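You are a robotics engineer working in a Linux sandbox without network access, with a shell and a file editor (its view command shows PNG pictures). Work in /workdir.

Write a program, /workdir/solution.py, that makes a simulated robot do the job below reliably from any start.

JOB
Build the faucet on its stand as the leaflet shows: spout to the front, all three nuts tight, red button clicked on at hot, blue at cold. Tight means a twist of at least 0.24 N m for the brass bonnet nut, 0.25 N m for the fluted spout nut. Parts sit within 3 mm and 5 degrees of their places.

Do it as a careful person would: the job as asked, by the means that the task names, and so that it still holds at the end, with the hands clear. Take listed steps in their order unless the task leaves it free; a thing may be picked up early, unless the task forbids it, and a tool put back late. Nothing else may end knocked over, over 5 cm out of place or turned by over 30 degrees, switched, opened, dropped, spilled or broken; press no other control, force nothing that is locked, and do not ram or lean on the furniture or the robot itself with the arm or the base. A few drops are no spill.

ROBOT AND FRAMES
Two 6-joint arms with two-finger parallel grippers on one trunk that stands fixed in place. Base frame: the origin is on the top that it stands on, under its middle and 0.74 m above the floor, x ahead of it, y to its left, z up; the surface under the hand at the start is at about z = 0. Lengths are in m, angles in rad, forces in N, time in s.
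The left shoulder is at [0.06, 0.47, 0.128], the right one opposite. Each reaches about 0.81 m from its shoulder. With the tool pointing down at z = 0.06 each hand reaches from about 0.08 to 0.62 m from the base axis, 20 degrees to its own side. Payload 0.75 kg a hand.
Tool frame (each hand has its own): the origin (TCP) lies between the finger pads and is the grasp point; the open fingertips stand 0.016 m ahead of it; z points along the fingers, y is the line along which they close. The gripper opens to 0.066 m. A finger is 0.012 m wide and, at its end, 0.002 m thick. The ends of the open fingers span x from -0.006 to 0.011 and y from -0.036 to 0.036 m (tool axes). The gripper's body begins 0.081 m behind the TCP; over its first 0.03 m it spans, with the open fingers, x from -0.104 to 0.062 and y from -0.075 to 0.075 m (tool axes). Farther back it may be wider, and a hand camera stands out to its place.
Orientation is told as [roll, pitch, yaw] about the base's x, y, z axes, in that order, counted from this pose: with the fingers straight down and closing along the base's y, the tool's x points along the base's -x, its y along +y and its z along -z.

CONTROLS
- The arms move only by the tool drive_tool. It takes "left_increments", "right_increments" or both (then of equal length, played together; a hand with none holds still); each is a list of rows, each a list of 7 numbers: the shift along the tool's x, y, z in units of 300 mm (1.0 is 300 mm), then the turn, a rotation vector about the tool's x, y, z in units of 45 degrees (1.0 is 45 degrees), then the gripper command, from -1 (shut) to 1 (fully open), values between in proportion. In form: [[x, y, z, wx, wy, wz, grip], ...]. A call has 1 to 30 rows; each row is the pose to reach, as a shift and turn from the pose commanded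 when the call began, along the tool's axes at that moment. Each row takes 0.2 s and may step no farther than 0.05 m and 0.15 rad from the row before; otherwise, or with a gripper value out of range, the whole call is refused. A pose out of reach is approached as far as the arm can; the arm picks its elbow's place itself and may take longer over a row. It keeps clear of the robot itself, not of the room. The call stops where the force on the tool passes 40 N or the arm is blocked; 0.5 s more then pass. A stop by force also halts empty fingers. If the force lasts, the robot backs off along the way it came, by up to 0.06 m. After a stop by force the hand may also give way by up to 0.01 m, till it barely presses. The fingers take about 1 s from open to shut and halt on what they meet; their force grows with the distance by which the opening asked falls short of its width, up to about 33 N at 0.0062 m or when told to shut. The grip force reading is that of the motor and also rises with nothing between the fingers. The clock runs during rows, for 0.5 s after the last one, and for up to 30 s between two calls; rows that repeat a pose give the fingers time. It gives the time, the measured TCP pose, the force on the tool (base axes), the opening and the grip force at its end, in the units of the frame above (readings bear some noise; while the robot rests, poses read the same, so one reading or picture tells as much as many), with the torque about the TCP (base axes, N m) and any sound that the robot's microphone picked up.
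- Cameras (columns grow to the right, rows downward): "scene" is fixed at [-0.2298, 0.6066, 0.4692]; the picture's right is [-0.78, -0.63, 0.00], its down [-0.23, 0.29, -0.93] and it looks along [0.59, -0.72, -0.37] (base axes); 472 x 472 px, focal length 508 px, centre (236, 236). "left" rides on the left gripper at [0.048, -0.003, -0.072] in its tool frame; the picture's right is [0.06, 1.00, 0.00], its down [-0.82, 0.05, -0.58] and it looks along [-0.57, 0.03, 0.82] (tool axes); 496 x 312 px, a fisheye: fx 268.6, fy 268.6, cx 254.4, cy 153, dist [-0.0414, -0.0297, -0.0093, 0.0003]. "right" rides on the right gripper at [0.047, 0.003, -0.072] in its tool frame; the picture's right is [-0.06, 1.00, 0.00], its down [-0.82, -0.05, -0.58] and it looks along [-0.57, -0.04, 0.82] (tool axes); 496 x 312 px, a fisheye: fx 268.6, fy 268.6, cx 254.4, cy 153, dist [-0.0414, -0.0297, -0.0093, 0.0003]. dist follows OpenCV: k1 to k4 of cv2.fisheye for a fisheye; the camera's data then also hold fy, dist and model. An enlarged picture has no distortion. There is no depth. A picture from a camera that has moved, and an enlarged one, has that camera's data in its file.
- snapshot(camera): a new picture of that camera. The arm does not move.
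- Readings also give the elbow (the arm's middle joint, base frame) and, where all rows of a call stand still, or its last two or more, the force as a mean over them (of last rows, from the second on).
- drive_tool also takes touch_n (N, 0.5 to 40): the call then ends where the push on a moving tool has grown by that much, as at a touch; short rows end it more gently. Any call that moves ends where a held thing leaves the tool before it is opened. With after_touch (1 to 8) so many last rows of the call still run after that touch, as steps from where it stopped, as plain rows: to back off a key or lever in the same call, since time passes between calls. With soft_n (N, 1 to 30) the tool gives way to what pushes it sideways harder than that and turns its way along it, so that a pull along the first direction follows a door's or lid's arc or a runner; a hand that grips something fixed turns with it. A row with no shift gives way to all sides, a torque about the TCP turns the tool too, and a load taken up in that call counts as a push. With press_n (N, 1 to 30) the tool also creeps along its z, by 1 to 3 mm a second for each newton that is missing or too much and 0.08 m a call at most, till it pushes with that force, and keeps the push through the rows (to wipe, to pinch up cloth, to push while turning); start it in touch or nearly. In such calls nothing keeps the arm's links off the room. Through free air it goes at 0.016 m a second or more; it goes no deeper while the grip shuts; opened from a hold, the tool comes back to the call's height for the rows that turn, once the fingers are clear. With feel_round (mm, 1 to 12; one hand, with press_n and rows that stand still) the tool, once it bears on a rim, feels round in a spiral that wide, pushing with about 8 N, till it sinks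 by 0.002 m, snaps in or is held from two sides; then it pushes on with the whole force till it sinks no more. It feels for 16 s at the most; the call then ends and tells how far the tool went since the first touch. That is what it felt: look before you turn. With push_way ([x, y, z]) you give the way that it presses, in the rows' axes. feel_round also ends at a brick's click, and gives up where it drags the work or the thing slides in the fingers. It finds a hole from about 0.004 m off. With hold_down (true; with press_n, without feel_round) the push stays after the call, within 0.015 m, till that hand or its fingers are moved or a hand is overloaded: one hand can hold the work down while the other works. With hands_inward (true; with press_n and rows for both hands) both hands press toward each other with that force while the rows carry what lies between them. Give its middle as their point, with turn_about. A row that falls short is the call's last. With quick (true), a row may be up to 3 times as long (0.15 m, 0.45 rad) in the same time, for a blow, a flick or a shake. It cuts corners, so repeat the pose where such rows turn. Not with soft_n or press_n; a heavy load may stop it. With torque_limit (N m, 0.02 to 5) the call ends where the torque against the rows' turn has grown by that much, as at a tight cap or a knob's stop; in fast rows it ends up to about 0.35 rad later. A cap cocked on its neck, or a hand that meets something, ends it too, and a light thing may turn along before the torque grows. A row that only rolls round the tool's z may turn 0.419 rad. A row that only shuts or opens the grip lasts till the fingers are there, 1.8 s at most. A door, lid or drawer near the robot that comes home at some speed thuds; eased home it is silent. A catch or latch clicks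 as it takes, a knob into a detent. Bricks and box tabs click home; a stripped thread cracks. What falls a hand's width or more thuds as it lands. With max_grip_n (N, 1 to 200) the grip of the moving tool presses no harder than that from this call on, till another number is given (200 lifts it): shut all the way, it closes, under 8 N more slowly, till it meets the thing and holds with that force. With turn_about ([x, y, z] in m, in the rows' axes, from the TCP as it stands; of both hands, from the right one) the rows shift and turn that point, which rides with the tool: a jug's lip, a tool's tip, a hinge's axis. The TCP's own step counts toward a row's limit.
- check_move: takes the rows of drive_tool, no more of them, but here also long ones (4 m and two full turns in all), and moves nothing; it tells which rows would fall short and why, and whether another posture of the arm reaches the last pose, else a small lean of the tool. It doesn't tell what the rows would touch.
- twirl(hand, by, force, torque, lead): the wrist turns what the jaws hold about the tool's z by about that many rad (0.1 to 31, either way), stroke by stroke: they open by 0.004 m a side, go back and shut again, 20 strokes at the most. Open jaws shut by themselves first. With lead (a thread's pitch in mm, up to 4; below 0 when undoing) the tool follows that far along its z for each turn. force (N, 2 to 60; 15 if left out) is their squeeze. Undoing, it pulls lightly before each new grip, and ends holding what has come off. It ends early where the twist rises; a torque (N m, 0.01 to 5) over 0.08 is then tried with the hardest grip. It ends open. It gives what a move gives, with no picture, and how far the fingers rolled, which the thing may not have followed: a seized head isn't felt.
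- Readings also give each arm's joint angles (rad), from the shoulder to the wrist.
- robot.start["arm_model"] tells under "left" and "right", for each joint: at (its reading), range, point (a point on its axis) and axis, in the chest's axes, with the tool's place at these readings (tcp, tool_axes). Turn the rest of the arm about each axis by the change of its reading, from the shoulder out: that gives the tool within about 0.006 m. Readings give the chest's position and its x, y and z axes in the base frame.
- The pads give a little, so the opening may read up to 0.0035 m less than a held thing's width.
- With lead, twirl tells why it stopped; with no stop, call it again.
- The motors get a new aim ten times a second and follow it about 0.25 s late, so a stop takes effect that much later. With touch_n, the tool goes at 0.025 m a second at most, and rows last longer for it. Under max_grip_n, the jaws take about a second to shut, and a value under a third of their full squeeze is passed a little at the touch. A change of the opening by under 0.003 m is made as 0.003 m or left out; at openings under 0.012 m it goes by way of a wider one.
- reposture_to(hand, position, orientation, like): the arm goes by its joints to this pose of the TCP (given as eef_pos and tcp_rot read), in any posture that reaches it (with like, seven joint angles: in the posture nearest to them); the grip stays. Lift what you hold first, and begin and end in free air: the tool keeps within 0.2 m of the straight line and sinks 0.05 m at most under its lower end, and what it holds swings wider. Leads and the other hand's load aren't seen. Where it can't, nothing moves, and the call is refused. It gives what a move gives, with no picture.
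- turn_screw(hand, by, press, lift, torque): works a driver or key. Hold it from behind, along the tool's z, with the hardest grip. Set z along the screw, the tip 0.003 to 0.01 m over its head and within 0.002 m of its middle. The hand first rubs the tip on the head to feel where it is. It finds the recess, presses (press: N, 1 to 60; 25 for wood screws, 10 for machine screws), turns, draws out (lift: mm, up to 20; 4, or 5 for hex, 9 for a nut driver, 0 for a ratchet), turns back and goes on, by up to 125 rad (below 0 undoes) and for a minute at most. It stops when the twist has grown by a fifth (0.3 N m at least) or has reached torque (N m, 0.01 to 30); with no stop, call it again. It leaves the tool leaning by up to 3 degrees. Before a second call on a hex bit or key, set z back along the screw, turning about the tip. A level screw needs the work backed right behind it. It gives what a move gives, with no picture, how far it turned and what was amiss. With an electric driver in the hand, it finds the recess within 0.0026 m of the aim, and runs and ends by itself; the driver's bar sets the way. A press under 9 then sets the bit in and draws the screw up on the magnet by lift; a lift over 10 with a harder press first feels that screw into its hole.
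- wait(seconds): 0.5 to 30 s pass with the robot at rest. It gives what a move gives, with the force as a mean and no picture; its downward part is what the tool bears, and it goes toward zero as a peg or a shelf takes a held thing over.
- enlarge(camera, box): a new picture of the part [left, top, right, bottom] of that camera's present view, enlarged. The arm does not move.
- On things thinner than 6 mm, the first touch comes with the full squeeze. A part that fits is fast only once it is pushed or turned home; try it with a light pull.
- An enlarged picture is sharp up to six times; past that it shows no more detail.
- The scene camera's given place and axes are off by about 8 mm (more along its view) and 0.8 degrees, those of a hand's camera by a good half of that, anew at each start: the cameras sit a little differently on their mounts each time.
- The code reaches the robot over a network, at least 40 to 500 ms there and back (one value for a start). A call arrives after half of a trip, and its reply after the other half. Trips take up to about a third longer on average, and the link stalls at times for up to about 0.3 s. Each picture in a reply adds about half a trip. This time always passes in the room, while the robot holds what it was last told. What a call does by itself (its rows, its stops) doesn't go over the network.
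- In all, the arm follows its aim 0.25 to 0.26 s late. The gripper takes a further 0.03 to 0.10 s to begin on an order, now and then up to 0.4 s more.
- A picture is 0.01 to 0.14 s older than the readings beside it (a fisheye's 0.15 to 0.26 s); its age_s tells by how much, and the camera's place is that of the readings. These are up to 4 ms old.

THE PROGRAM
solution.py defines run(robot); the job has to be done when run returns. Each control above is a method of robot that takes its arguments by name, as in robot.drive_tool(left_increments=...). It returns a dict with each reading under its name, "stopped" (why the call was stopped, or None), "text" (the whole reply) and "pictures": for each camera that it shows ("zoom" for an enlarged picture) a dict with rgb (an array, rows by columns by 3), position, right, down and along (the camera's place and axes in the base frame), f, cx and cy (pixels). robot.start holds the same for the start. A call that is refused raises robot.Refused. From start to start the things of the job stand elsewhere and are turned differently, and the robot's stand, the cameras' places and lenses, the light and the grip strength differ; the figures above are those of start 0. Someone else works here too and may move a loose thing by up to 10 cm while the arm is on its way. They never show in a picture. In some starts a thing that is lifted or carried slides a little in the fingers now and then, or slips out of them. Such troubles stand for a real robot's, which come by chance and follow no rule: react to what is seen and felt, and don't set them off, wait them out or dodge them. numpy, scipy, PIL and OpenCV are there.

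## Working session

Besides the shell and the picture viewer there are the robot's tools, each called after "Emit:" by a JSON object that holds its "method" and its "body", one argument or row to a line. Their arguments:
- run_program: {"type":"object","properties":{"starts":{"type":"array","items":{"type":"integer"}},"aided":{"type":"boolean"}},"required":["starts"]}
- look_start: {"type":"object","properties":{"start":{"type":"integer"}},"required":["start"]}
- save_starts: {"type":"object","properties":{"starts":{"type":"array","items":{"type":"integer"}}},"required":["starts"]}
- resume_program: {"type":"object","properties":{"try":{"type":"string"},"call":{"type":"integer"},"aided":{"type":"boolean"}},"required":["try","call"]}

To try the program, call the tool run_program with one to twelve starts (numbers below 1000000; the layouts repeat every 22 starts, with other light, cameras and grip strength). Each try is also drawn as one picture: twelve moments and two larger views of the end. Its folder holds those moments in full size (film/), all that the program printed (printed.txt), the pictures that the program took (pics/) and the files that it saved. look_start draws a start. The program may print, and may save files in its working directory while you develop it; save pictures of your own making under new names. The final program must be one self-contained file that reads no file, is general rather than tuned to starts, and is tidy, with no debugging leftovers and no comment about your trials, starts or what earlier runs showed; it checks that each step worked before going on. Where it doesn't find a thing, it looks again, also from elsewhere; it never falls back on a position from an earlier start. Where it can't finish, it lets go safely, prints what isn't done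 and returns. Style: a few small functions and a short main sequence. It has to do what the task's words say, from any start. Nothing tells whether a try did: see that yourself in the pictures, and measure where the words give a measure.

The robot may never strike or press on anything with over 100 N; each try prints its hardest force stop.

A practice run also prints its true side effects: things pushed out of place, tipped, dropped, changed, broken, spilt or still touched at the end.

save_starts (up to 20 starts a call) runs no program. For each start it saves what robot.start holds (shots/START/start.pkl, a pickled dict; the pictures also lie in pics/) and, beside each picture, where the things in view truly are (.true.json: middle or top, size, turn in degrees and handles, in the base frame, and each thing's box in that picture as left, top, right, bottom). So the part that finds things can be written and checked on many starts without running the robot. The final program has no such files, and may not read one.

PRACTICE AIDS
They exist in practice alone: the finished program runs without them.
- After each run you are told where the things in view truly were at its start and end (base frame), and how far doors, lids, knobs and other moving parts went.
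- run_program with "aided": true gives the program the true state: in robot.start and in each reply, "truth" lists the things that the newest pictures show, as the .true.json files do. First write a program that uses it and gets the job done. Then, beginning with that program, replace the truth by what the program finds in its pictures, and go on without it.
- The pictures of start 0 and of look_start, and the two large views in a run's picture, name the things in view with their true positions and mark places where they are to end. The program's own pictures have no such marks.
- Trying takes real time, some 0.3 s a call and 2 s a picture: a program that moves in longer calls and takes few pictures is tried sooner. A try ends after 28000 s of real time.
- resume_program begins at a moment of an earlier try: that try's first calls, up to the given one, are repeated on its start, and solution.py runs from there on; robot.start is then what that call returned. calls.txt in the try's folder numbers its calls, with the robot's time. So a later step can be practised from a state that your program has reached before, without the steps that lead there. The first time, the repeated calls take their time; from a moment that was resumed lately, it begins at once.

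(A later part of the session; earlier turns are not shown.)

View /workdir/v/a.png

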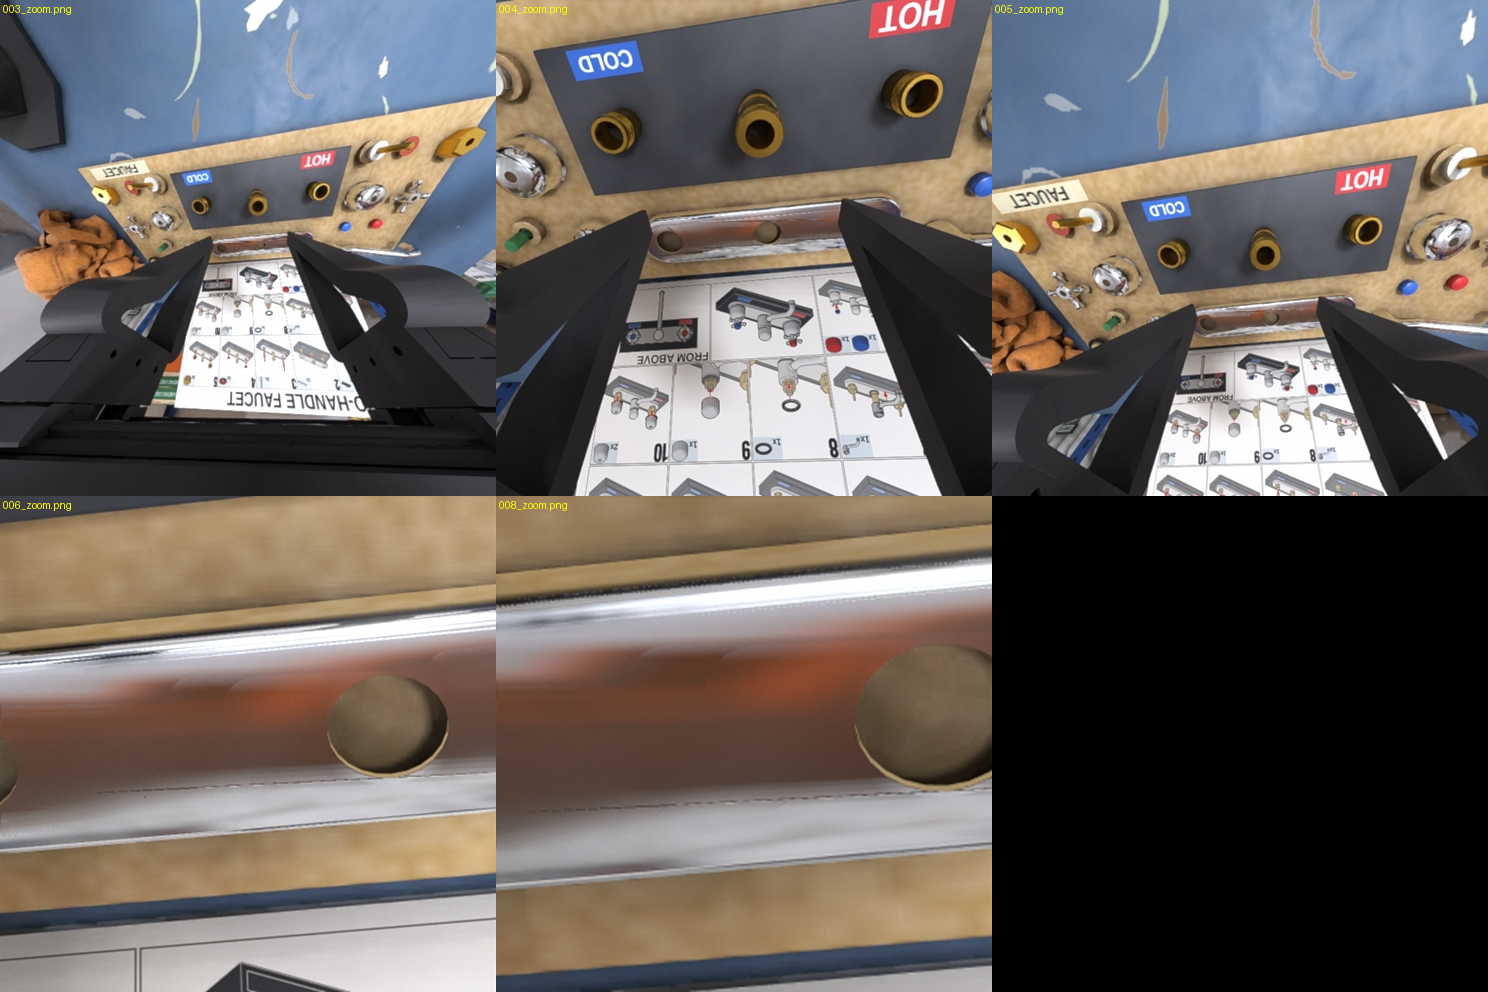

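View /workdir/v/b.png

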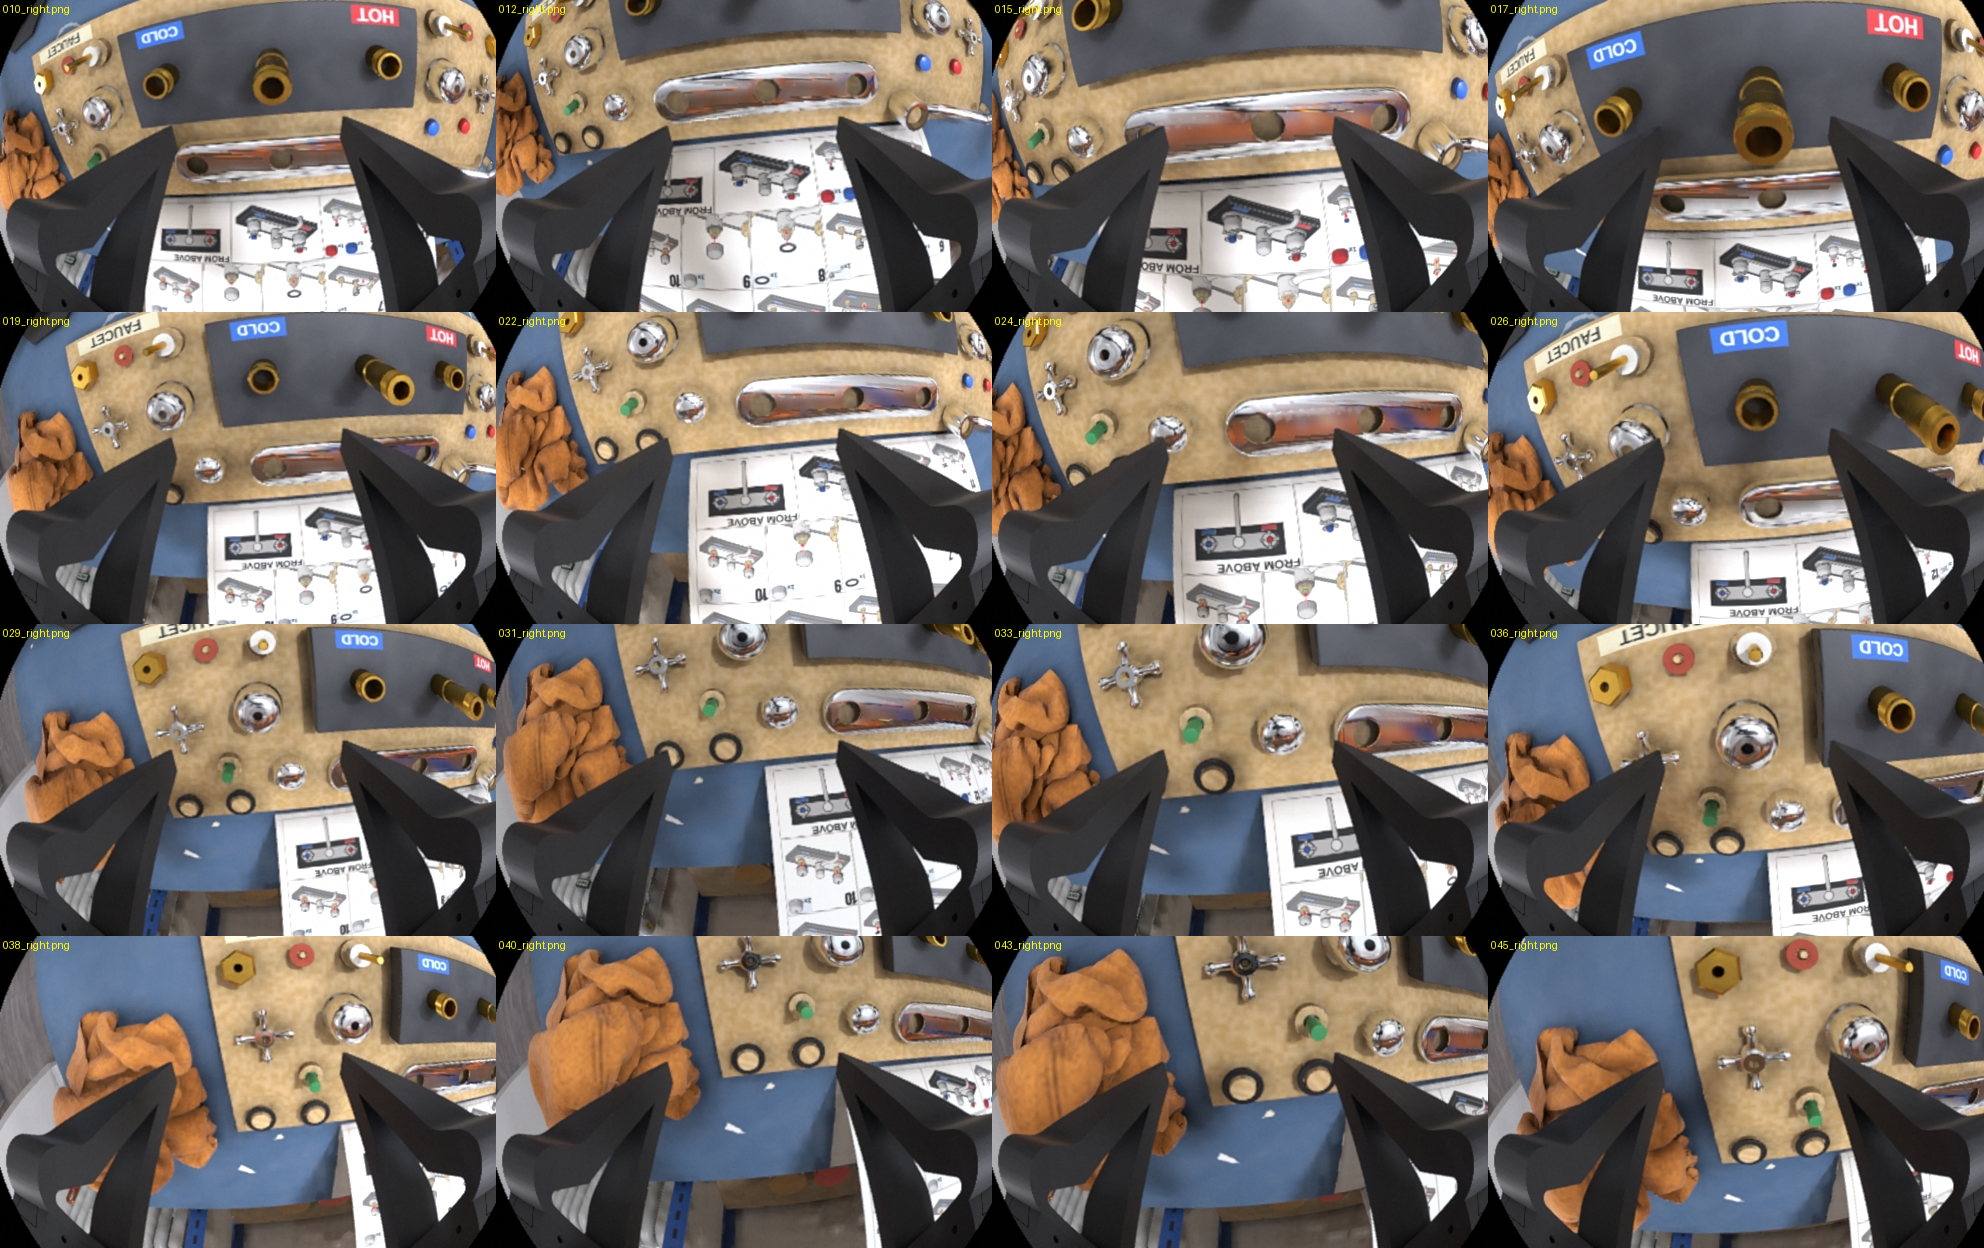

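```bash
cd /workdir; cat > base.py <<'EOF'
import numpy as np, cv2, time, pickle
from scipy.spatial.transform import Rotation as Rot

R0 = np.diag([-1.0, 1.0, -1.0])
def rpy(r=0, p=0, y=0):
    return Rot.from_euler('xyz', [r, p, y]).as_matrix() @ R0
LOG = []
def rec(r, **kw):
    d = {k: v for k, v in r.items() if k != 'text'}
    d.update(kw); LOG.append(d); return r
def fish(c, P):
    d = np.array(P) - c['position']
    x, y, z = d @ c['right'], d @ c['down'], d @ c['along']
    r = np.hypot(x, y); t = np.arctan2(r, z)
    td = t * (1 + sum(k * t ** (2 * i + 2) for i, k in enumerate([-0.0414, -0.0297, -0.0093, 0.0003])))
    return 254.4 + 268.6 * td * x / r, 153 + 268.6 * td * y / r

class Arm:
    def __init__(self, robot, side):
        self.robot, self.side = robot, side
        self.rd = robot.start
        self.p = np.array(self.rd[side + '_eef_pos'])
        self.R = rpy(*self.rd[side + '_tcp_rot'])
        self.g = 1.0
    def meas(self):
        return np.array(self.rd[self.side + '_eef_pos']), rpy(*self.rd[self.side + '_tcp_rot'])
    def move(self, p=None, R=None, g=None, step=0.03, astep=0.12, hold=0, tag='move', **kw):
        p = self.p if p is None else np.array(p, float)
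        R = self.R if R is None else R
        g = self.g if g is None else g
        d = self.R.T @ (p - self.p)
        w = Rot.from_matrix(self.R.T @ R).as_rotvec()
        n = max(1, int(np.ceil(max(np.linalg.norm(d) / step, np.linalg.norm(w) / astep))))
        rows = [[*(d * k / n / 0.3), *(w * k / n / (np.pi / 4)), g] for k in range(1, n + 1)]
        rows += [rows[-1]] * hold
        self.rd = self.robot.drive_tool(**{self.side + '_increments': [[float(v) for v in r] for r in rows]}, **kw)
        self.p, self.R, self.g = p, R, g
        return rec(self.rd, tag=tag, side=self.side, cp=p, cR=R)
    def zoom(self, box, tag='zoom'):
        r = self.robot.enlarge(camera=self.side, box=[float(b) for b in box])
        rec(r, tag=tag, side=self.side, box=box, read={k: v for k, v in self.rd.items() if k.startswith(self.side)}, cp=self.p, cR=self.R)
        return r['pictures']['zoom']
EOF
cat base.py > solution.py; cat >> solution.py <<'EOF'

def run(robot):
    rec(robot.start, tag='start')
    dx = [t for t in robot.start['truth'] if t['name'] == 'chrome deck plate'][0]['centre'][0] - 0.409
    A = {s: Arm(robot, s) for s in ('left', 'right')}
    A['left'].move([0.25, 0.35, 0.25], rpy())
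    rng = np.random.default_rng(0)
    for side, ys in (('right', (-0.12, -0.2, -0.28, -0.38)), ('left', (0.24, 0.16, 0.08))):
        a = A[side]
        for y in ys:
            for x, z, yaw in ((0.26, 0.20, 0), (0.33, 0.20, 0.0), (0.33, 0.15, 0.8), (0.27, 0.15, -0.8), (0.33, 0.16, 1.57 if side == 'right' else -1.57)):
                a.move([x + dx * 0.5, y, z], rpy(0, 0, yaw), hold=2)
                a.zoom([60, 0, 450, 220], 'wide')
        y = ys[1]
        a.move([0.30 + dx * 0.5, y, 0.15], rpy(), hold=2)
        a.zoom([60, 0, 450, 220], 'wide0')
        for k in range(3):
            for s in [0.001] * 3 + [0.002] * 4 + [-0.001] * 4 + [-0.002] * 9 + [0.002] * 6:
                a.move(a.p + s * np.eye(3)[k], tag='step%d' % k)
                if k != 1: a.zoom([60, 0, 450, 220], 'wstep%d' % k)
        for k in range(3):
            for s in [0.005] * 4 + [-0.005] * 8 + [0.005] * 4:
                a.move(R=Rot.from_rotvec(s * np.eye(3)[k]).as_matrix() @ a.R, tag='rot%d' % k)
        for g in (1, 0.5, 0, -0.5, -1, 1):
            a.move(g=g, hold=4)
            a.zoom([160, 60, 350, 250], 'grip')
        a.move([0.25, -0.4 if side == 'right' else 0.35, 0.25], rpy())
    pickle.dump(LOG, open('log.pkl', 'wb'))
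EOF
```

```text
(no output)
```

Emit:
{"method": "run_program", "body": {
  "starts": [19,9],
  "aided": true
}}

```text
start 19: the program ran to its end; ended at 389 s after 457 calls; force stops 0; side effects: none; picture: runs/006_start19/film.png
truly, at the start (base frame, m): chrome deck plate middle [0.409, -0.08, 0.019], turned -90.0 degrees; valve cartridge middle [0.246, 0.115, 0.047], turned -90.0 degrees; fiber gasket middle [0.246, 0.172, 0.022], turned -90.0 degrees; chrome dome middle [0.301, 0.144, 0.031], turned -14.0 degrees; cross handle middle [0.329, 0.218, 0.022], turned -90.0 degrees; spout seal ring middle [0.44, -0.325, 0.022], turned -90.0 degrees; valve cartridge middle [0.246, -0.275, 0.047], turned -90.0 degrees; fiber gasket middle [0.246, -0.332, 0.022], turned -90.0 degrees; chrome dome middle [0.316, -0.288, 0.031], turned -90.0 degrees; cross handle middle [0.308, -0.406, 0.022], turned 97.0 degrees; spout seal ring middle [0.44, -0.395, 0.022], turned -90.0 degrees; swing spout middle [0.439, 0.169, 0.045], turned -180.0 degrees; spray diverter middle [0.384, -0.33, 0.03], turned -90.0 degrees; brass bonnet nut middle [0.252, 0.235, 0.023], turned -90.0 degrees; red index button middle [0.382, 0.185, 0.019], turned -90.0 degrees; brass bonnet nut middle [0.236, -0.379, 0.023], turned 15.0 degrees
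truly, at the end (base frame, m): chrome deck plate middle [0.409, -0.08, 0.019], turned -90.0 degrees; valve cartridge middle [0.246, 0.115, 0.047], turned -90.0 degrees; fiber gasket middle [0.246, 0.172, 0.022], turned -90.0 degrees; chrome dome middle [0.301, 0.144, 0.031], turned -14.0 degrees; cross handle middle [0.329, 0.218, 0.022], turned -90.0 degrees; spout seal ring middle [0.44, -0.325, 0.022], turned -90.0 degrees; valve cartridge middle [0.246, -0.275, 0.047], turned -90.0 degrees; fiber gasket middle [0.246, -0.332, 0.022], turned -90.0 degrees; chrome dome middle [0.316, -0.288, 0.031], turned -90.0 degrees; cross handle middle [0.308, -0.406, 0.022], turned 97.0 degrees; spout seal ring middle [0.44, -0.395, 0.022], turned -90.0 degrees; swing spout middle [0.439, 0.169, 0.045], turned -180.0 degrees; spray diverter middle [0.384, -0.33, 0.03], turned -90.0 degrees; brass bonnet nut middle [0.252, 0.235, 0.023], turned -90.0 degrees; red index button middle [0.382, 0.185, 0.019], turned -90.0 degrees; brass bonnet nut middle [0.236, -0.379, 0.023], turned 15.0 degrees

start 9: the program ran to its end; ended at 374 s after 457 calls; force stops 0; side effects: none; picture: runs/006_start9/film.png
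truly, at the start (base frame, m): chrome deck plate middle [0.509, -0.08, 0.019], turned -90.0 degrees; valve cartridge middle [0.346, 0.115, 0.047], turned -90.0 degrees; fiber gasket middle [0.346, 0.172, 0.022], turned -90.0 degrees; chrome dome middle [0.416, 0.128, 0.031], turned -90.0 degrees; cross handle middle [0.429, 0.218, 0.022], turned -90.0 degrees; spout seal ring middle [0.54, -0.325, 0.022], turned -90.0 degrees; valve cartridge middle [0.346, -0.275, 0.047], turned -90.0 degrees; fiber gasket middle [0.346, -0.332, 0.022], turned -90.0 degrees; chrome dome middle [0.416, -0.288, 0.031], turned -90.0 degrees; cross handle middle [0.444, -0.387, 0.022], turned -170.0 degrees; spout seal ring middle [0.54, -0.395, 0.022], turned -90.0 degrees; swing spout middle [0.539, 0.169, 0.045], turned -180.0 degrees; spray diverter middle [0.484, -0.33, 0.03], turned -90.0 degrees; brass bonnet nut middle [0.352, 0.235, 0.023], turned -90.0 degrees; red index button middle [0.482, 0.185, 0.019], turned -90.0 degrees; brass bonnet nut middle [0.352, -0.395, 0.023], turned -90.0 degrees
truly, at the end (base frame, m): chrome deck plate middle [0.509, -0.08, 0.019], turned -90.0 degrees; valve cartridge middle [0.346, 0.115, 0.047], turned -90.0 degrees; fiber gasket middle [0.346, 0.172, 0.022], turned -90.0 degrees; chrome dome middle [0.416, 0.128, 0.031], turned -90.0 degrees; cross handle middle [0.429, 0.218, 0.022], turned -90.0 degrees; spout seal ring middle [0.54, -0.325, 0.022], turned -90.0 degrees; valve cartridge middle [0.346, -0.275, 0.047], turned -90.0 degrees; fiber gasket middle [0.346, -0.332, 0.022], turned -90.0 degrees; chrome dome middle [0.416, -0.288, 0.031], turned -90.0 degrees; cross handle middle [0.444, -0.387, 0.022], turned -170.0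 degrees; spout seal ring middle [0.54, -0.395, 0.022], turned -90.0 degrees; swing spout middle [0.539, 0.169, 0.045], turned -180.0 degrees; spray diverter middle [0.484, -0.33, 0.03], turned -90.0 degrees; brass bonnet nut middle [0.352, 0.235, 0.023], turned -90.0 degrees; red index button middle [0.482, 0.185, 0.019], turned -90.0 degrees; brass bonnet nut middle [0.352, -0.395, 0.023], turned -90.0 degrees
```

```bash
cd /workdir; ls runs; cat > kin.py <<'EOF'
import numpy as np
from scipy.spatial.transform import Rotation as Rot
J=[0,1,3,4,5,6]
class Kin:
    def __init__(s, start, side):
        m=start['arm_model'][side]
        s.q0=np.array(m['at'])[J]; s.pt=np.array(m['point'])[J]+start['chest position']; s.ax=np.array(m['axis'])[J]
        s.ax/=np.linalg.norm(s.ax,axis=1)[:,None]
        s.p=np.array(m['tcp'])+start['chest position']; s.R=Rot.from_matrix(np.array(m['tool_axes']).T).as_matrix()
        s.rng=np.array(m['range'])[J]
    def fk(s,q,jac=False):
        R=np.eye(3); t=np.zeros(3); A=[];P=[]
        for i in range(6):
            A.append(R@s.ax[i]); P.append(R@s.pt[i]+t)
            Ri=Rot.from_rotvec(s.ax[i]*(q[i]-s.q0[i])).as_matrix()
            t=t+R@(s.pt[i]-Ri@s.pt[i]); R=R@Ri
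        p=R@s.p+t
        if jac:
            A=np.array(A);P=np.array(P)
            return p,R@s.R,np.vstack([np.cross(A,p-P).T,A.T])
        return p,R@s.R
    def ik(s,p,R,q):
        q=np.array(q,float)
        for _ in range(50):
            p1,R1,Jm=s.fk(q,True)
            e=np.r_[p-p1,Rot.from_matrix(R@R1.T).as_rotvec()]
            if np.abs(e).max()<1e-7: break
            d=np.linalg.solve(Jm.T@Jm+1e-6*np.eye(6),Jm.T@e)
            q+=d*min(1,0.3/np.abs(d).max())
        return q
EOF
python3 - <<'EOF'
import pickle,numpy as np
from kin import *
from base import rpy
np.set_printoptions(precision=1,suppress=True,linewidth=200)
L=pickle.load(open('runs/006_start19/log.pkl','rb'))
st=L[0]
for side in ['right']:
    K=Kin(st,side)
    for d in L[1:]:
        if d.get('side')!=side or 'box' in d: continue
        q=np.array(d[side+'_joint angles'])[J]
        p,R=K.fk(q)
        pm=np.array(d[side+'_eef_pos']);Rm=rpy(*d[side+'_tcp_rot'])
        qm=K.ik(pm,Rm,q)
        qc=K.ik(d['cp'],d['cR'],q)
        if d['tag'] in('move','step0','step2'):
          print(d['tag'][:5],d['cp']*1000,(pm-d['cp'])*1000,'fkerr',(p-pm)*1000,'q',(q*1000).astype(int),'c-q',(qc-q)*1000,d[side+'_wrist_force'])
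EOF
```

```text
003_start0
004_start1
004_start8
005_start0
005_start17
005_start6
006_start19
006_start9
move [ 260. -120.  200.] [ 0.3 -0.6  5.6] fkerr [-0.1  0.2  0.2] q [1051  138 1471    0 1518 1051] c-q [ 0.4 11.8  3.2  0.7 -0.1 -0.4] [1.0, 0.5, 5.2]
move [ 330. -120.  200.] [-0.9 -1.1  0.7] fkerr [-0.2 -0.2 -0.7] q [ 915  276 1297   -2 1562  916] c-q [ -1.4  11.5 -17.    2.7  12.5  -3.2] [-8.2, -10.0, -4.1]
move [ 330. -120.  150.] [0.  0.  6.5] fkerr [-0.   0.3  0.3] q [ 915  288 1424   -2 1415  115] c-q [-1.4 13.2  3.1  2.1 -0.9 -2.1] [0.3, 0.5, 5.1]
move [ 270. -120.  150.] [ 1.5  0.4 -9.9] fkerr [ 0.4  0.  -0.2] q [1028  213 1590   -2 1358 1824] c-q [  2.1 -24.5  -0.3   2.8   5.2   5.2] [7.2, 11.0, -0.2]
move [ 330. -120.  160.] [-2.3  0.   2.7] fkerr [ 0.1 -0.2 -0.6] q [ 918  290 1403   -2 1449 -648] c-q [-4.3  6.2 -2.1  1.5 -3.9 -9. ] [-7.3, -9.3, -4.0]
move [ 260. -200.  200.] [ 3.9  1.6 -5.3] fkerr [-0.2 -0.2 -0.3] q [ 927  -54 1747    0 1457  923] c-q [  6.  -18.    1.8   0.7   8.2   9.2] [7.7, 8.3, 1.0]
move [ 330. -200.  200.] [-0.6  0.4  2.2] fkerr [-0.3  0.   0.1] q [ 787   70 1571    2 1491  785] c-q [-1.7  8.3 -2.9 -1.4  4.7 -0.5] [-7.9, -7.5, -4.9]
move [ 330. -200.  150.] [0.4 0.5 5.9] fkerr [-0.   0.2  0.2] q [ 785   94 1696    2 1340  -12] c-q [ 0.4  9.9  7.9 -2.  -5.5 -3.4] [-0.5, 0.9, 4.1]
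move [ 270. -200.  150.] [ 2.6  0.1 -5.8] fkerr [-0.  -0.3 -0. ] q [ 902    0 1855    3 1306 1695] c-q [  7.5 -22.2   6.1  -2.1  -3.5  13.5] [7.8, 8.3, 0.9]
move [ 330. -200.  160.] [-2.7 -0.3  2.9] fkerr [-0.1  0.1  0.1] q [ 789   82 1688    2 1363 -780] c-q [-3.6 14.6 -8.7 -2.5  3.3 -5.3] [-7.7, -5.9, -3.0]
move [ 260. -280.  200.] [ 2.3  2.1 -3. ] fkerr [ 0.  -0.2  0. ] q [ 757 -253 1946    3 1456  747] c-q [  2.6 -15.5   4.4  -2.4   4.1  11.8] [6.4, 7.7, 1.1]
move [ 330. -280.  200.] [-3.1 -0.7  1.4] fkerr [-0.   0.  -0.4] q [ 616 -105 1782    2 1459  613] c-q [ -2.8  14.  -11.9  -1.5   4.2  -0.6] [-7.5, -4.5, -4.3]
move [ 330. -280.  150.] [0.9 0.5 5.8] fkerr [-0.4 -0.4 -0.3] q [ 611  -73 1901    3 1299 -187] c-q [ 2.2 13.   4.1 -3.1 -1.8 -0.5] [0.4, -0.1, 4.6]
move [ 270. -280.  150.] [ 2.   1.7 -3.3] fkerr [-0.4 -0.3 -0.2] q [ 731 -194 2061    7 1285 1527] c-q [  4.2 -17.2   5.   -6.1   1.8   7.2] [8.7, 6.0, 1.3]
move [ 330. -280.  160.] [-1.1 -0.4  2. ] fkerr [-0.5  0.2  0. ] q [ 611  -77 1883    7 1332 -958] c-q [ 2.2  8.6 -2.7 -7.6 -1.8  0.7] [-8.4, -5.1, -3.8]
move [ 260. -380.  200.] [ 3.1  0.8 -2.7] fkerr [-0.1 -0.2 -0.3] q [ 412 -445 2108    9 1484  405] c-q [ 11.  -14.4   0.7  -8.6   8.9  17.2] [8.6, 2.6, 2.2]
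move [ 330. -380.  200.] [-4.2 -1.2  1. ] fkerr [ 0.1 -0.5  0.2] q [ 314 -255 1934   10 1463  311] c-q [  7.9  15.3 -10.6  -9.7  -4.4  10.1] [-8.3, -2.2, -2.7]
move [ 330. -380.  150.] [0.2 0.  3.8] fkerr [-0.1 -0.3 -0.4] q [ 314 -216 2059   10 1290 -489] c-q [  7.9   9.3   2.6 -10.3  -2.6  10.3] [-0.8, 0.0, 4.0]
move [ 270. -380.  150.] [ 2.9  0.9 -1.4] fkerr [ 0.2 -0.4 -0. ] q [ 394 -380 2222   10 1307 1183] c-q [ 10.9 -17.1   8.7  -9.2   1.3  20.9] [10.0, 4.2, 0.4]
move [ 330. -380.  160.] [-1.5 -0.3  0.6] fkerr [0.  0.2 0.3] q [  318  -225  2041     7  1319 -1253] c-q [ 3.9  9.2 -6.1 -7.7  2.7  4.4] [-8.3, -2.4, -4.1]
move [ 300. -200.  150.] [-1.1 -1.5  2.7] fkerr [-0.3 -0.3  0. ] q [ 843   24 1796    2 1314  840] c-q [ 1.  14.6 -8.7 -1.3  2.2  3.1] [-6.4, -7.6, -3.2]
step0 [ 301. -200.  150.] [-1.6 -0.9  1.9] fkerr [-0.1  0.   0.6] q [ 843   28 1792    2 1314  840] c-q [-1.1 12.7 -7.3 -1.3  2.7  1. ] [-7.3, -7.0, -3.0]
step0 [ 302. -200.  150.] [-2.  -0.4  2.3] fkerr [-0.4 -0.2 -0.3] q [ 843   30 1791    2 1314  840] c-q [-3.1 12.8 -8.9 -1.3  3.2 -1. ] [-6.7, -6.7, -3.1]
step0 [ 303. -200.  150.] [-2.4  0.2  2.7] fkerr [0.1 0.4 0. ] q [ 843   33 1785    2 1314  840] c-q [-5.2 11.9 -5.6 -1.3  3.7 -3.1] [-7.3, -7.0, -3.1]
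step0 [ 305. -200.  150.] [-2.5 -0.2  2.4] fkerr [ 0.2  0.3 -0.3] q [ 838   37 1782    2 1314  836] c-q [-4.2 12.2 -7.9 -1.4  4.8 -3.1] [-7.2, -7.6, -3.8]
step0 [ 307. -200.  150.] [-2.8 -0.6  2. ] fkerr [-0.3 -0.1 -0.4] q [ 834   40 1780    2 1316  833] c-q [ -4.3  13.4 -11.3  -1.4   3.9  -4.2] [-7.2, -6.8, -2.4]
step0 [ 309. -200.  150.] [-2.4 -0.3  2. ] fkerr [-0.5  0.4 -0.1] q [ 831   45 1773    2 1316  829] c-q [-5.3 12.7 -9.7 -1.4  5.  -4.2] [-7.2, -6.9, -2.7]
step0 [ 311. -200.  150.] [-2.7 -0.7  2.2] fkerr [-0.2  0.3  0.4] q [ 826   47 1768    2 1318  824] c-q [ -4.3  15.  -10.1  -1.4   4.2  -3.2] [-7.9, -7.4, -2.9]
step0 [ 310. -200.  150.] [-1.5 -0.6  2.3] fkerr [-0.4  0.2 -0.5] q [ 826   49 1768    2 1318  824] c-q [-2.3 10.9 -7.4 -1.4  3.6 -1.2] [-7.1, -6.0, -3.5]
step0 [ 309. -200.  150.] [-0.4 -0.6  2.4] fkerr [-0.1  0.6  0. ] q [ 826   49 1766    2 1318  824] c-q [-0.3  8.7 -2.7 -1.4  3.   0.8] [-3.3, -3.9, -1.1]
step0 [ 308. -200.  150.] [ 0.6 -0.5  2.3] fkerr [-0.1  0.5  0.1] q [ 826   49 1766    2 1318  824] c-q [ 1.7  6.6  0.  -1.4  2.5  2.8] [0.2, -1.5, 2.5]
step0 [ 307. -200.  150.] [ 1.2 -0.5  2. ] fkerr [-0.1  0.1 -0.2] q [ 826   49 1768    2 1318  824] c-q [ 3.7  4.4  0.7 -1.4  1.9  4.8] [2.4, 0.9, 3.3]
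step0 [ 305. -200.  150.] [1.3 0.2 1.2] fkerr [-0.3 -0.2 -0.5] q [ 831   49 1772    2 1318  829] c-q [ 2.8  0.2  2.1 -1.4  0.8  3.9] [2.6, 2.8, 2.1]
step0 [ 303. -200.  150.] [1.6 0.6 0.3] fkerr [-0.1  0.5  0.1] q [ 836   49 1773    2 1318  833] c-q [ 1.8 -4.1  6.4 -1.3 -0.3  3.9] [4.4, 3.9, 3.4]
step0 [ 301. -200.  150.] [ 1.4  1.  -1. ] fkerr [-0.2  0.3 -0.1] q [ 841   49 1778    2 1318  838] c-q [ 0.9 -8.3  6.7 -1.3 -1.3  3. ] [4.1, 5.6, 2.4]
step0 [ 299. -200.  150.] [ 1.6  1.4 -2. ] fkerr [-0.2 -0.  -0.2] q [ 845   49 1782    2 1318  841] c-q [  1.1 -12.5   7.9  -1.3  -2.4   4.2] [5.7, 5.3, 0.9]
step0 [ 297. -200.  150.] [ 1.9  0.7 -3.3] fkerr [ 0.3 -0.1 -0.4] q [ 846   49 1787    2 1318  843] c-q [  4.2 -16.7   8.1  -1.3  -3.4   6.3] [7.1, 6.5, 1.0]
step0 [ 295. -200.  150.] [ 1.4  0.1 -5.6] fkerr [-0.1  0.4  0.7] q [ 852   47 1794    2 1318  848] c-q [  2.4 -18.8   6.3  -1.3  -4.4   5.5] [8.1, 9.4, 0.5]
step0 [ 293. -200.  150.] [ 1.6  0.2 -6. ] fkerr [-0.1 -0.   0.3] q [ 855   45 1799    2 1318  852] c-q [  3.7 -21.    6.4  -1.3  -5.3   5.7] [9.1, 9.0, 1.4]
step0 [ 291. -200.  150.] [ 1.4  0.5 -5.9] fkerr [-0.1 -0.2 -0.4] q [ 860   42 1805    2 1316  857] c-q [  2.9 -22.1   5.5  -1.3  -4.3   5. ] [9.5, 8.8, 1.4]
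step0 [ 289. -200.  150.] [ 1.7  0.6 -6. ] fkerr [-0.7  0.3 -0.3] q [ 866   38 1810    2 1314  862] c-q [  1.2 -22.2   5.5  -1.3  -3.2   4.3] [8.3, 8.9, 0.4]
step0 [ 291. -200.  150.] [-0.5  0.6 -6. ] fkerr [-0.2  0.   0.1] q [ 866   37 1810    0 1314  862] c-q [ -3.1 -17.1   0.5   0.7  -2.3   0. ] [5.8, 7.2, 0.7]
step0 [ 293. -200.  150.] [-2.3  0.4 -5.8] fkerr [ 0.4  0.1 -0.2] q [ 864   37 1810    0 1312  862] c-q [ -5.3 -13.   -4.6   0.7   0.7  -4.3] [-0.3, 0.1, -5.1]
step0 [ 295. -200.  150.] [-2.6 -0.4 -5.4] fkerr [ 0.  -0.3 -0.6] q [ 859   37 1810    0 1312  857] c-q [-4.6 -8.8 -9.7  0.7  1.6 -3.5] [-1.6, -1.0, -4.6]
step0 [ 297. -200.  150.] [-2.1 -0.7 -3.7] fkerr [ 0.2 -0.2 -0.2] q [ 853   37 1803    0 1314  852] c-q [-2.8 -4.7 -7.9  0.7  0.6 -2.7] [-3.6, -1.5, -4.3]
step0 [ 299. -200.  150.] [-1.8 -0.5 -2.2] fkerr [ 0.1 -0.5 -0.3] q [ 848   37 1798    0 1314  846] c-q [-1.9 -0.5 -8.1  0.7  1.6 -0.8] [-4.0, -3.5, -3.4]
step0 [ 301. -200.  150.] [-1.7 -0.7 -0.7] fkerr [-0.1  0.2 -0.1] q [ 845   37 1792    0 1314  843] c-q [-3.1  3.7 -7.3  0.7  2.7 -2. ] [-5.1, -4.5, -3.4]
step2 [ 301. -199.  151.] [-0.4 -1.6  0.4] fkerr [-0.1  0.4  0.6] q [ 843   35 1785    0 1318  840] c-q [ 0.8  7.3 -5.7  0.7  2.5  2.9] [-5.3, -6.5, -4.1]
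step2 [ 301. -199.  152.] [-0.4 -1.3  0.4] fkerr [0.  0.3 0.5] q [ 843   35 1782    0 1321  840] c-q [ 0.8  6.4 -5.1  0.7  2.7  2.9] [-4.5, -5.6, -2.9]
step2 [ 301. -199.  153.] [-0.6 -1.5 -0.4] fkerr [-0.3 -0.1 -0.5] q [ 843   37 1782    0 1325  840] c-q [ 0.8  3.7 -7.5  0.7  2.   2.9] [-3.0, -3.9, -3.5]
step2 [ 301. -199.  155.] [-0.7 -1.5 -1.6] fkerr [-0.1 -0.  -0.1] q [ 843   37 1778    0 1330  840] c-q [ 0.8  2.1 -8.5  0.7  3.5  2.9] [-2.9, -5.4, -4.6]
step2 [ 301. -199.  157.] [-0.8 -1.5 -2.4] fkerr [-0.1 -0.1 -0.4] q [ 843   37 1775    0 1335  840] c-q [  0.8   0.6 -10.4   0.7   4.9   2.9] [-2.5, -4.4, -4.6]
step2 [ 301. -199.  159.] [-0.5 -1.1 -2.2] fkerr [ 0.2  0.1 -0.6] q [ 843   37 1768    0 1340  840] c-q [ 0.8 -0.9 -8.4  0.6  6.4  2.9] [-3.5, -4.6, -3.2]
step2 [ 301. -199.  161.] [-0.8 -1.4 -3.5] fkerr [ 0.1 -0.  -0.4] q [ 843   37 1765    0 1347  840] c-q [  0.8  -2.3 -10.5   0.6   5.9   2.9] [-3.4, -4.0, -4.6]
step2 [ 301. -199.  160.] [-0.7 -1.3 -2.2] fkerr [-0.  -0.1 -0.7] q [ 843   37 1765    0 1347  840] c-q [ 0.8 -1.6 -8.   0.6  2.7  2.9] [-2.8, -3.3, -2.0]
step2 [ 301. -199.  159.] [-0.6 -1.1 -1. ] fkerr [ 0.2  0.1 -0.3] q [ 843   37 1763    0 1347  840] c-q [ 0.8 -0.9 -3.4  0.6 -0.6  2.9] [-2.2, -2.3, -2.3]
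step2 [ 301. -199.  158.] [-0.2 -0.7  0.1] fkerr [-0.  -0.2 -0.4] q [ 843   37 1763    0 1346  840] c-q [ 0.8 -0.2 -0.9  0.6 -2.8  2.9] [-0.5, -1.4, 0.0]
step2 [ 301. -199.  157.] [ 0.1 -0.2  1.2] fkerr [ 0.2 -0.1 -0.5] q [ 843   37 1763    0 1342  840] c-q [ 0.8  0.6  1.6  0.7 -2.1  2.9] [1.3, 1.1, 1.6]
step2 [ 301. -199.  155.] [0.6 0.2 2.2] fkerr [ 0.1 -0.  -0.4] q [ 843   37 1766    0 1335  840] c-q [ 0.8  2.1  3.5  0.7 -1.5  2.9] [2.9, 2.1, 3.4]
step2 [ 301. -199.  153.] [0.6 0.3 3. ] fkerr [ 0.  -0.2 -0.4] q [ 843   37 1770    0 1330  840] c-q [ 0.8  3.7  4.5  0.7 -3.   2.9] [1.8, 2.8, 3.0]
step2 [ 301. -199.  151.] [ 0.5 -0.1  3.6] fkerr [-0.2 -0.2 -0.4] q [ 843   37 1775    0 1326  840] c-q [ 0.8  5.3  4.3  0.7 -5.5  2.9] [2.3, 2.7, 3.6]
step2 [ 301. -199.  149.] [0.7 0.2 4.6] fkerr [ 0.1  0.1 -0.3] q [ 843   37 1778    0 1318  840] c-q [ 0.8  6.9  6.2  0.7 -4.   2.9] [1.4, 2.1, 3.5]
step2 [ 301. -199.  147.] [0.7 0.5 5.4] fkerr [-0.1 -0.4 -0.8] q [ 843   37 1784    0 1311  840] c-q [ 0.8  8.6  5.   0.7 -3.5  2.9] [1.5, 1.0, 3.7]
step2 [ 301. -199.  145.] [0.8 0.5 5.9] fkerr [ 0.2  0.  -0.2] q [ 843   37 1787    0 1304  840] c-q [ 0.8 10.3  6.7  0.7 -2.9  2.9] [0.7, 0.3, 4.9]
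step2 [ 301. -199.  143.] [0.9 0.6 5.4] fkerr [ 0.1 -0.   0.5] q [ 843   38 1792    0 1297  840] c-q [ 0.8 11.1  6.4  0.7 -2.4  2.8] [0.7, -0.8, 4.1]
step2 [ 301. -199.  141.] [0.8 0.6 5.3] fkerr [ 0.1 -0.2  0.1] q [ 843   40 1798    0 1290  840] c-q [ 0.8 10.9  5.1  0.7 -1.9  2.8] [0.3, 0.8, 4.7]
step2 [ 301. -199.  139.] [1.2 0.9 6. ] fkerr [0.2 0.1 0.4] q [ 843   42 1799    0 1285  840] c-q [ 0.8 10.7  8.7  0.7 -3.3  2.8] [0.4, -0.7, 5.5]
step2 [ 301. -199.  141.] [0.9 0.7 3.5] fkerr [ 0.1 -0.1 -0.4] q [ 843   44 1801    0 1285  840] c-q [0.8 6.9 2.1 0.7 3.1 2.8] [1.0, 1.5, 3.3]
step2 [ 301. -199.  143.] [0.3 0.2 1.3] fkerr [ 0.3 -0.1 -0.2] q [ 843   44 1801    0 1288  840] c-q [ 0.8  5.1 -2.6  0.7  6.6  2.8] [-1.3, -1.4, -0.2]
step2 [ 301. -199.  145.] [-0.8 -0.8 -0.8] fkerr [ 0.2 -0.4 -0.1] q [ 843   44 1801    0 1297  841] c-q [ 0.8  3.3 -7.3  0.7  4.1  1.9] [-3.2, -4.1, -2.6]
step2 [ 301. -199.  147.] [-1.2 -1.2 -2.6] fkerr [-0.3  0.  -0.3] q [ 845   44 1801    0 1300  841] c-q [ -1.2   1.6 -12.    0.7   7.5   1.9] [-3.4, -5.1, -4.3]
step2 [ 301. -199.  149.] [-0.9 -1.  -2.5] fkerr [-0.2  0.2 -0.4] q [ 845   44 1794    0 1307  841] c-q [-1.2 -0.1 -9.8  0.7  7.   1.9] [-2.1, -1.8, -3.2]
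step2 [ 301. -199.  151.] [-1.3 -1.7 -3.4] fkerr [-0.7 -0.1 -0.6] q [ 845   44 1791    0 1318  841] c-q [ -1.2  -1.7 -11.7   0.7   2.5   1.9] [-2.0, -2.7, -5.4]
move [ 301. -199.  151.] [-0.1  0.4 -0.8] fkerr [-0.3  0.2  0.1] q [ 845   42 1782    2 1316  843] c-q [-1.2  0.3 -2.7 -1.3  4.5 -0.1] [-0.3, 0.4, -0.9]
move [ 301. -199.  151.] [ 0.   0.2 -0.7] fkerr [ 0.4 -0.4  0. ] q [ 843   42 1782    0 1316  843] c-q [ 0.8  0.3 -2.7  0.7  4.5 -0.1] [0.0, 0.8, -1.6]
move [ 301. -199.  151.] [ 0.   0.2 -0.4] fkerr [ 0.4 -0.4 -0.3] q [ 843   42 1782    0 1316  843] c-q [ 0.8  0.3 -2.7  0.7  4.5 -0.1] [-0.1, -0.6, -0.8]
move [ 301. -199.  151.] [ 0.   0.2 -0.3] fkerr [-0.   0.  -0.4] q [ 843   42 1782    3 1316  841] c-q [ 0.8  0.3 -2.7 -2.3  4.5  1.9] [0.8, -0.7, -2.5]
move [ 301. -199.  151.] [ 0.   0.1 -0.2] fkerr [-0.1 -0.3 -0.5] q [ 843   42 1782    2 1318  841] c-q [ 0.8  0.3 -2.7 -1.3  2.5  1.9] [-0.3, -0.3, -1.3]
move [ 301. -199.  151.] [ 0.  -0.1 -0.1] fkerr [-0.1 -0.1 -0.6] q [ 843   42 1782    2 1318  841] c-q [ 0.8  0.3 -2.7 -1.3  2.5  1.9] [-0.4, -1.1, -1.8]
move [ 250. -400.  250.] [-0.1  0.6 -2.6] fkerr [-0.2  0.2 -0.3] q [ 353 -511 1988    5 1672  349] c-q [ 0.2 -3.4 -7.3 -4.7  4.   3.5] [4.2, 1.1, 0.3]
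```

```bash
cd /workdir; python3 - <<'EOF'
import pickle,numpy as np,cv2
L=pickle.load(open('runs/006_start19/log.pkl','rb'))
W=[d for d in L if d.get('tag')=='wide']
print(len(W),{k:v for k,v in W[0]['pictures']['zoom'].items() if k!='rgb'})
print(W[0]['truth'][:3])
ims=[d['pictures']['zoom']['rgb'] for d in W][:20]
M=np.vstack([np.hstack(ims[i*5:i*5+5]) for i in range(4)])
cv2.imwrite('v/a.png',cv2.resize(M[...,::-1],None,fx=0.75,fy=0.75,interpolation=cv2.INTER_AREA))
EOF
```

```text
35 {'position': array([ 0.2113, -0.1191,  0.2764]), 'right': array([0.0589, 0.9982, 0.0114]), 'down': array([ 0.8132, -0.0546,  0.5795]), 'along': array([ 0.5791, -0.0249, -0.8149]), 'f': 200.4, 'cx': 246.0, 'cy': 311.9, 'age_s': 0.161}
[{'name': 'chrome deck plate', 'centre': [0.409, -0.08, 0.019], 'size': [0.26, 0.056, 0.014], 'yaw': -90.0, 'tilt': 0, 'foot_top_z': [0.012, 0.026]}, {'name': 'valve cartridge', 'centre': [0.246, 0.115, 0.047], 'size': [0.024, 0.024, 0.07], 'yaw': -90.0, 'tilt': 0, 'foot_top_z': [0.012, 0.082]}, {'name': 'fiber gasket', 'centre': [0.246, 0.172, 0.022], 'size': [0.025, 0.025, 0.003], 'yaw': -90.0, 'tilt': 0, 'foot_top_z': [0.02, 0.023]}]
```

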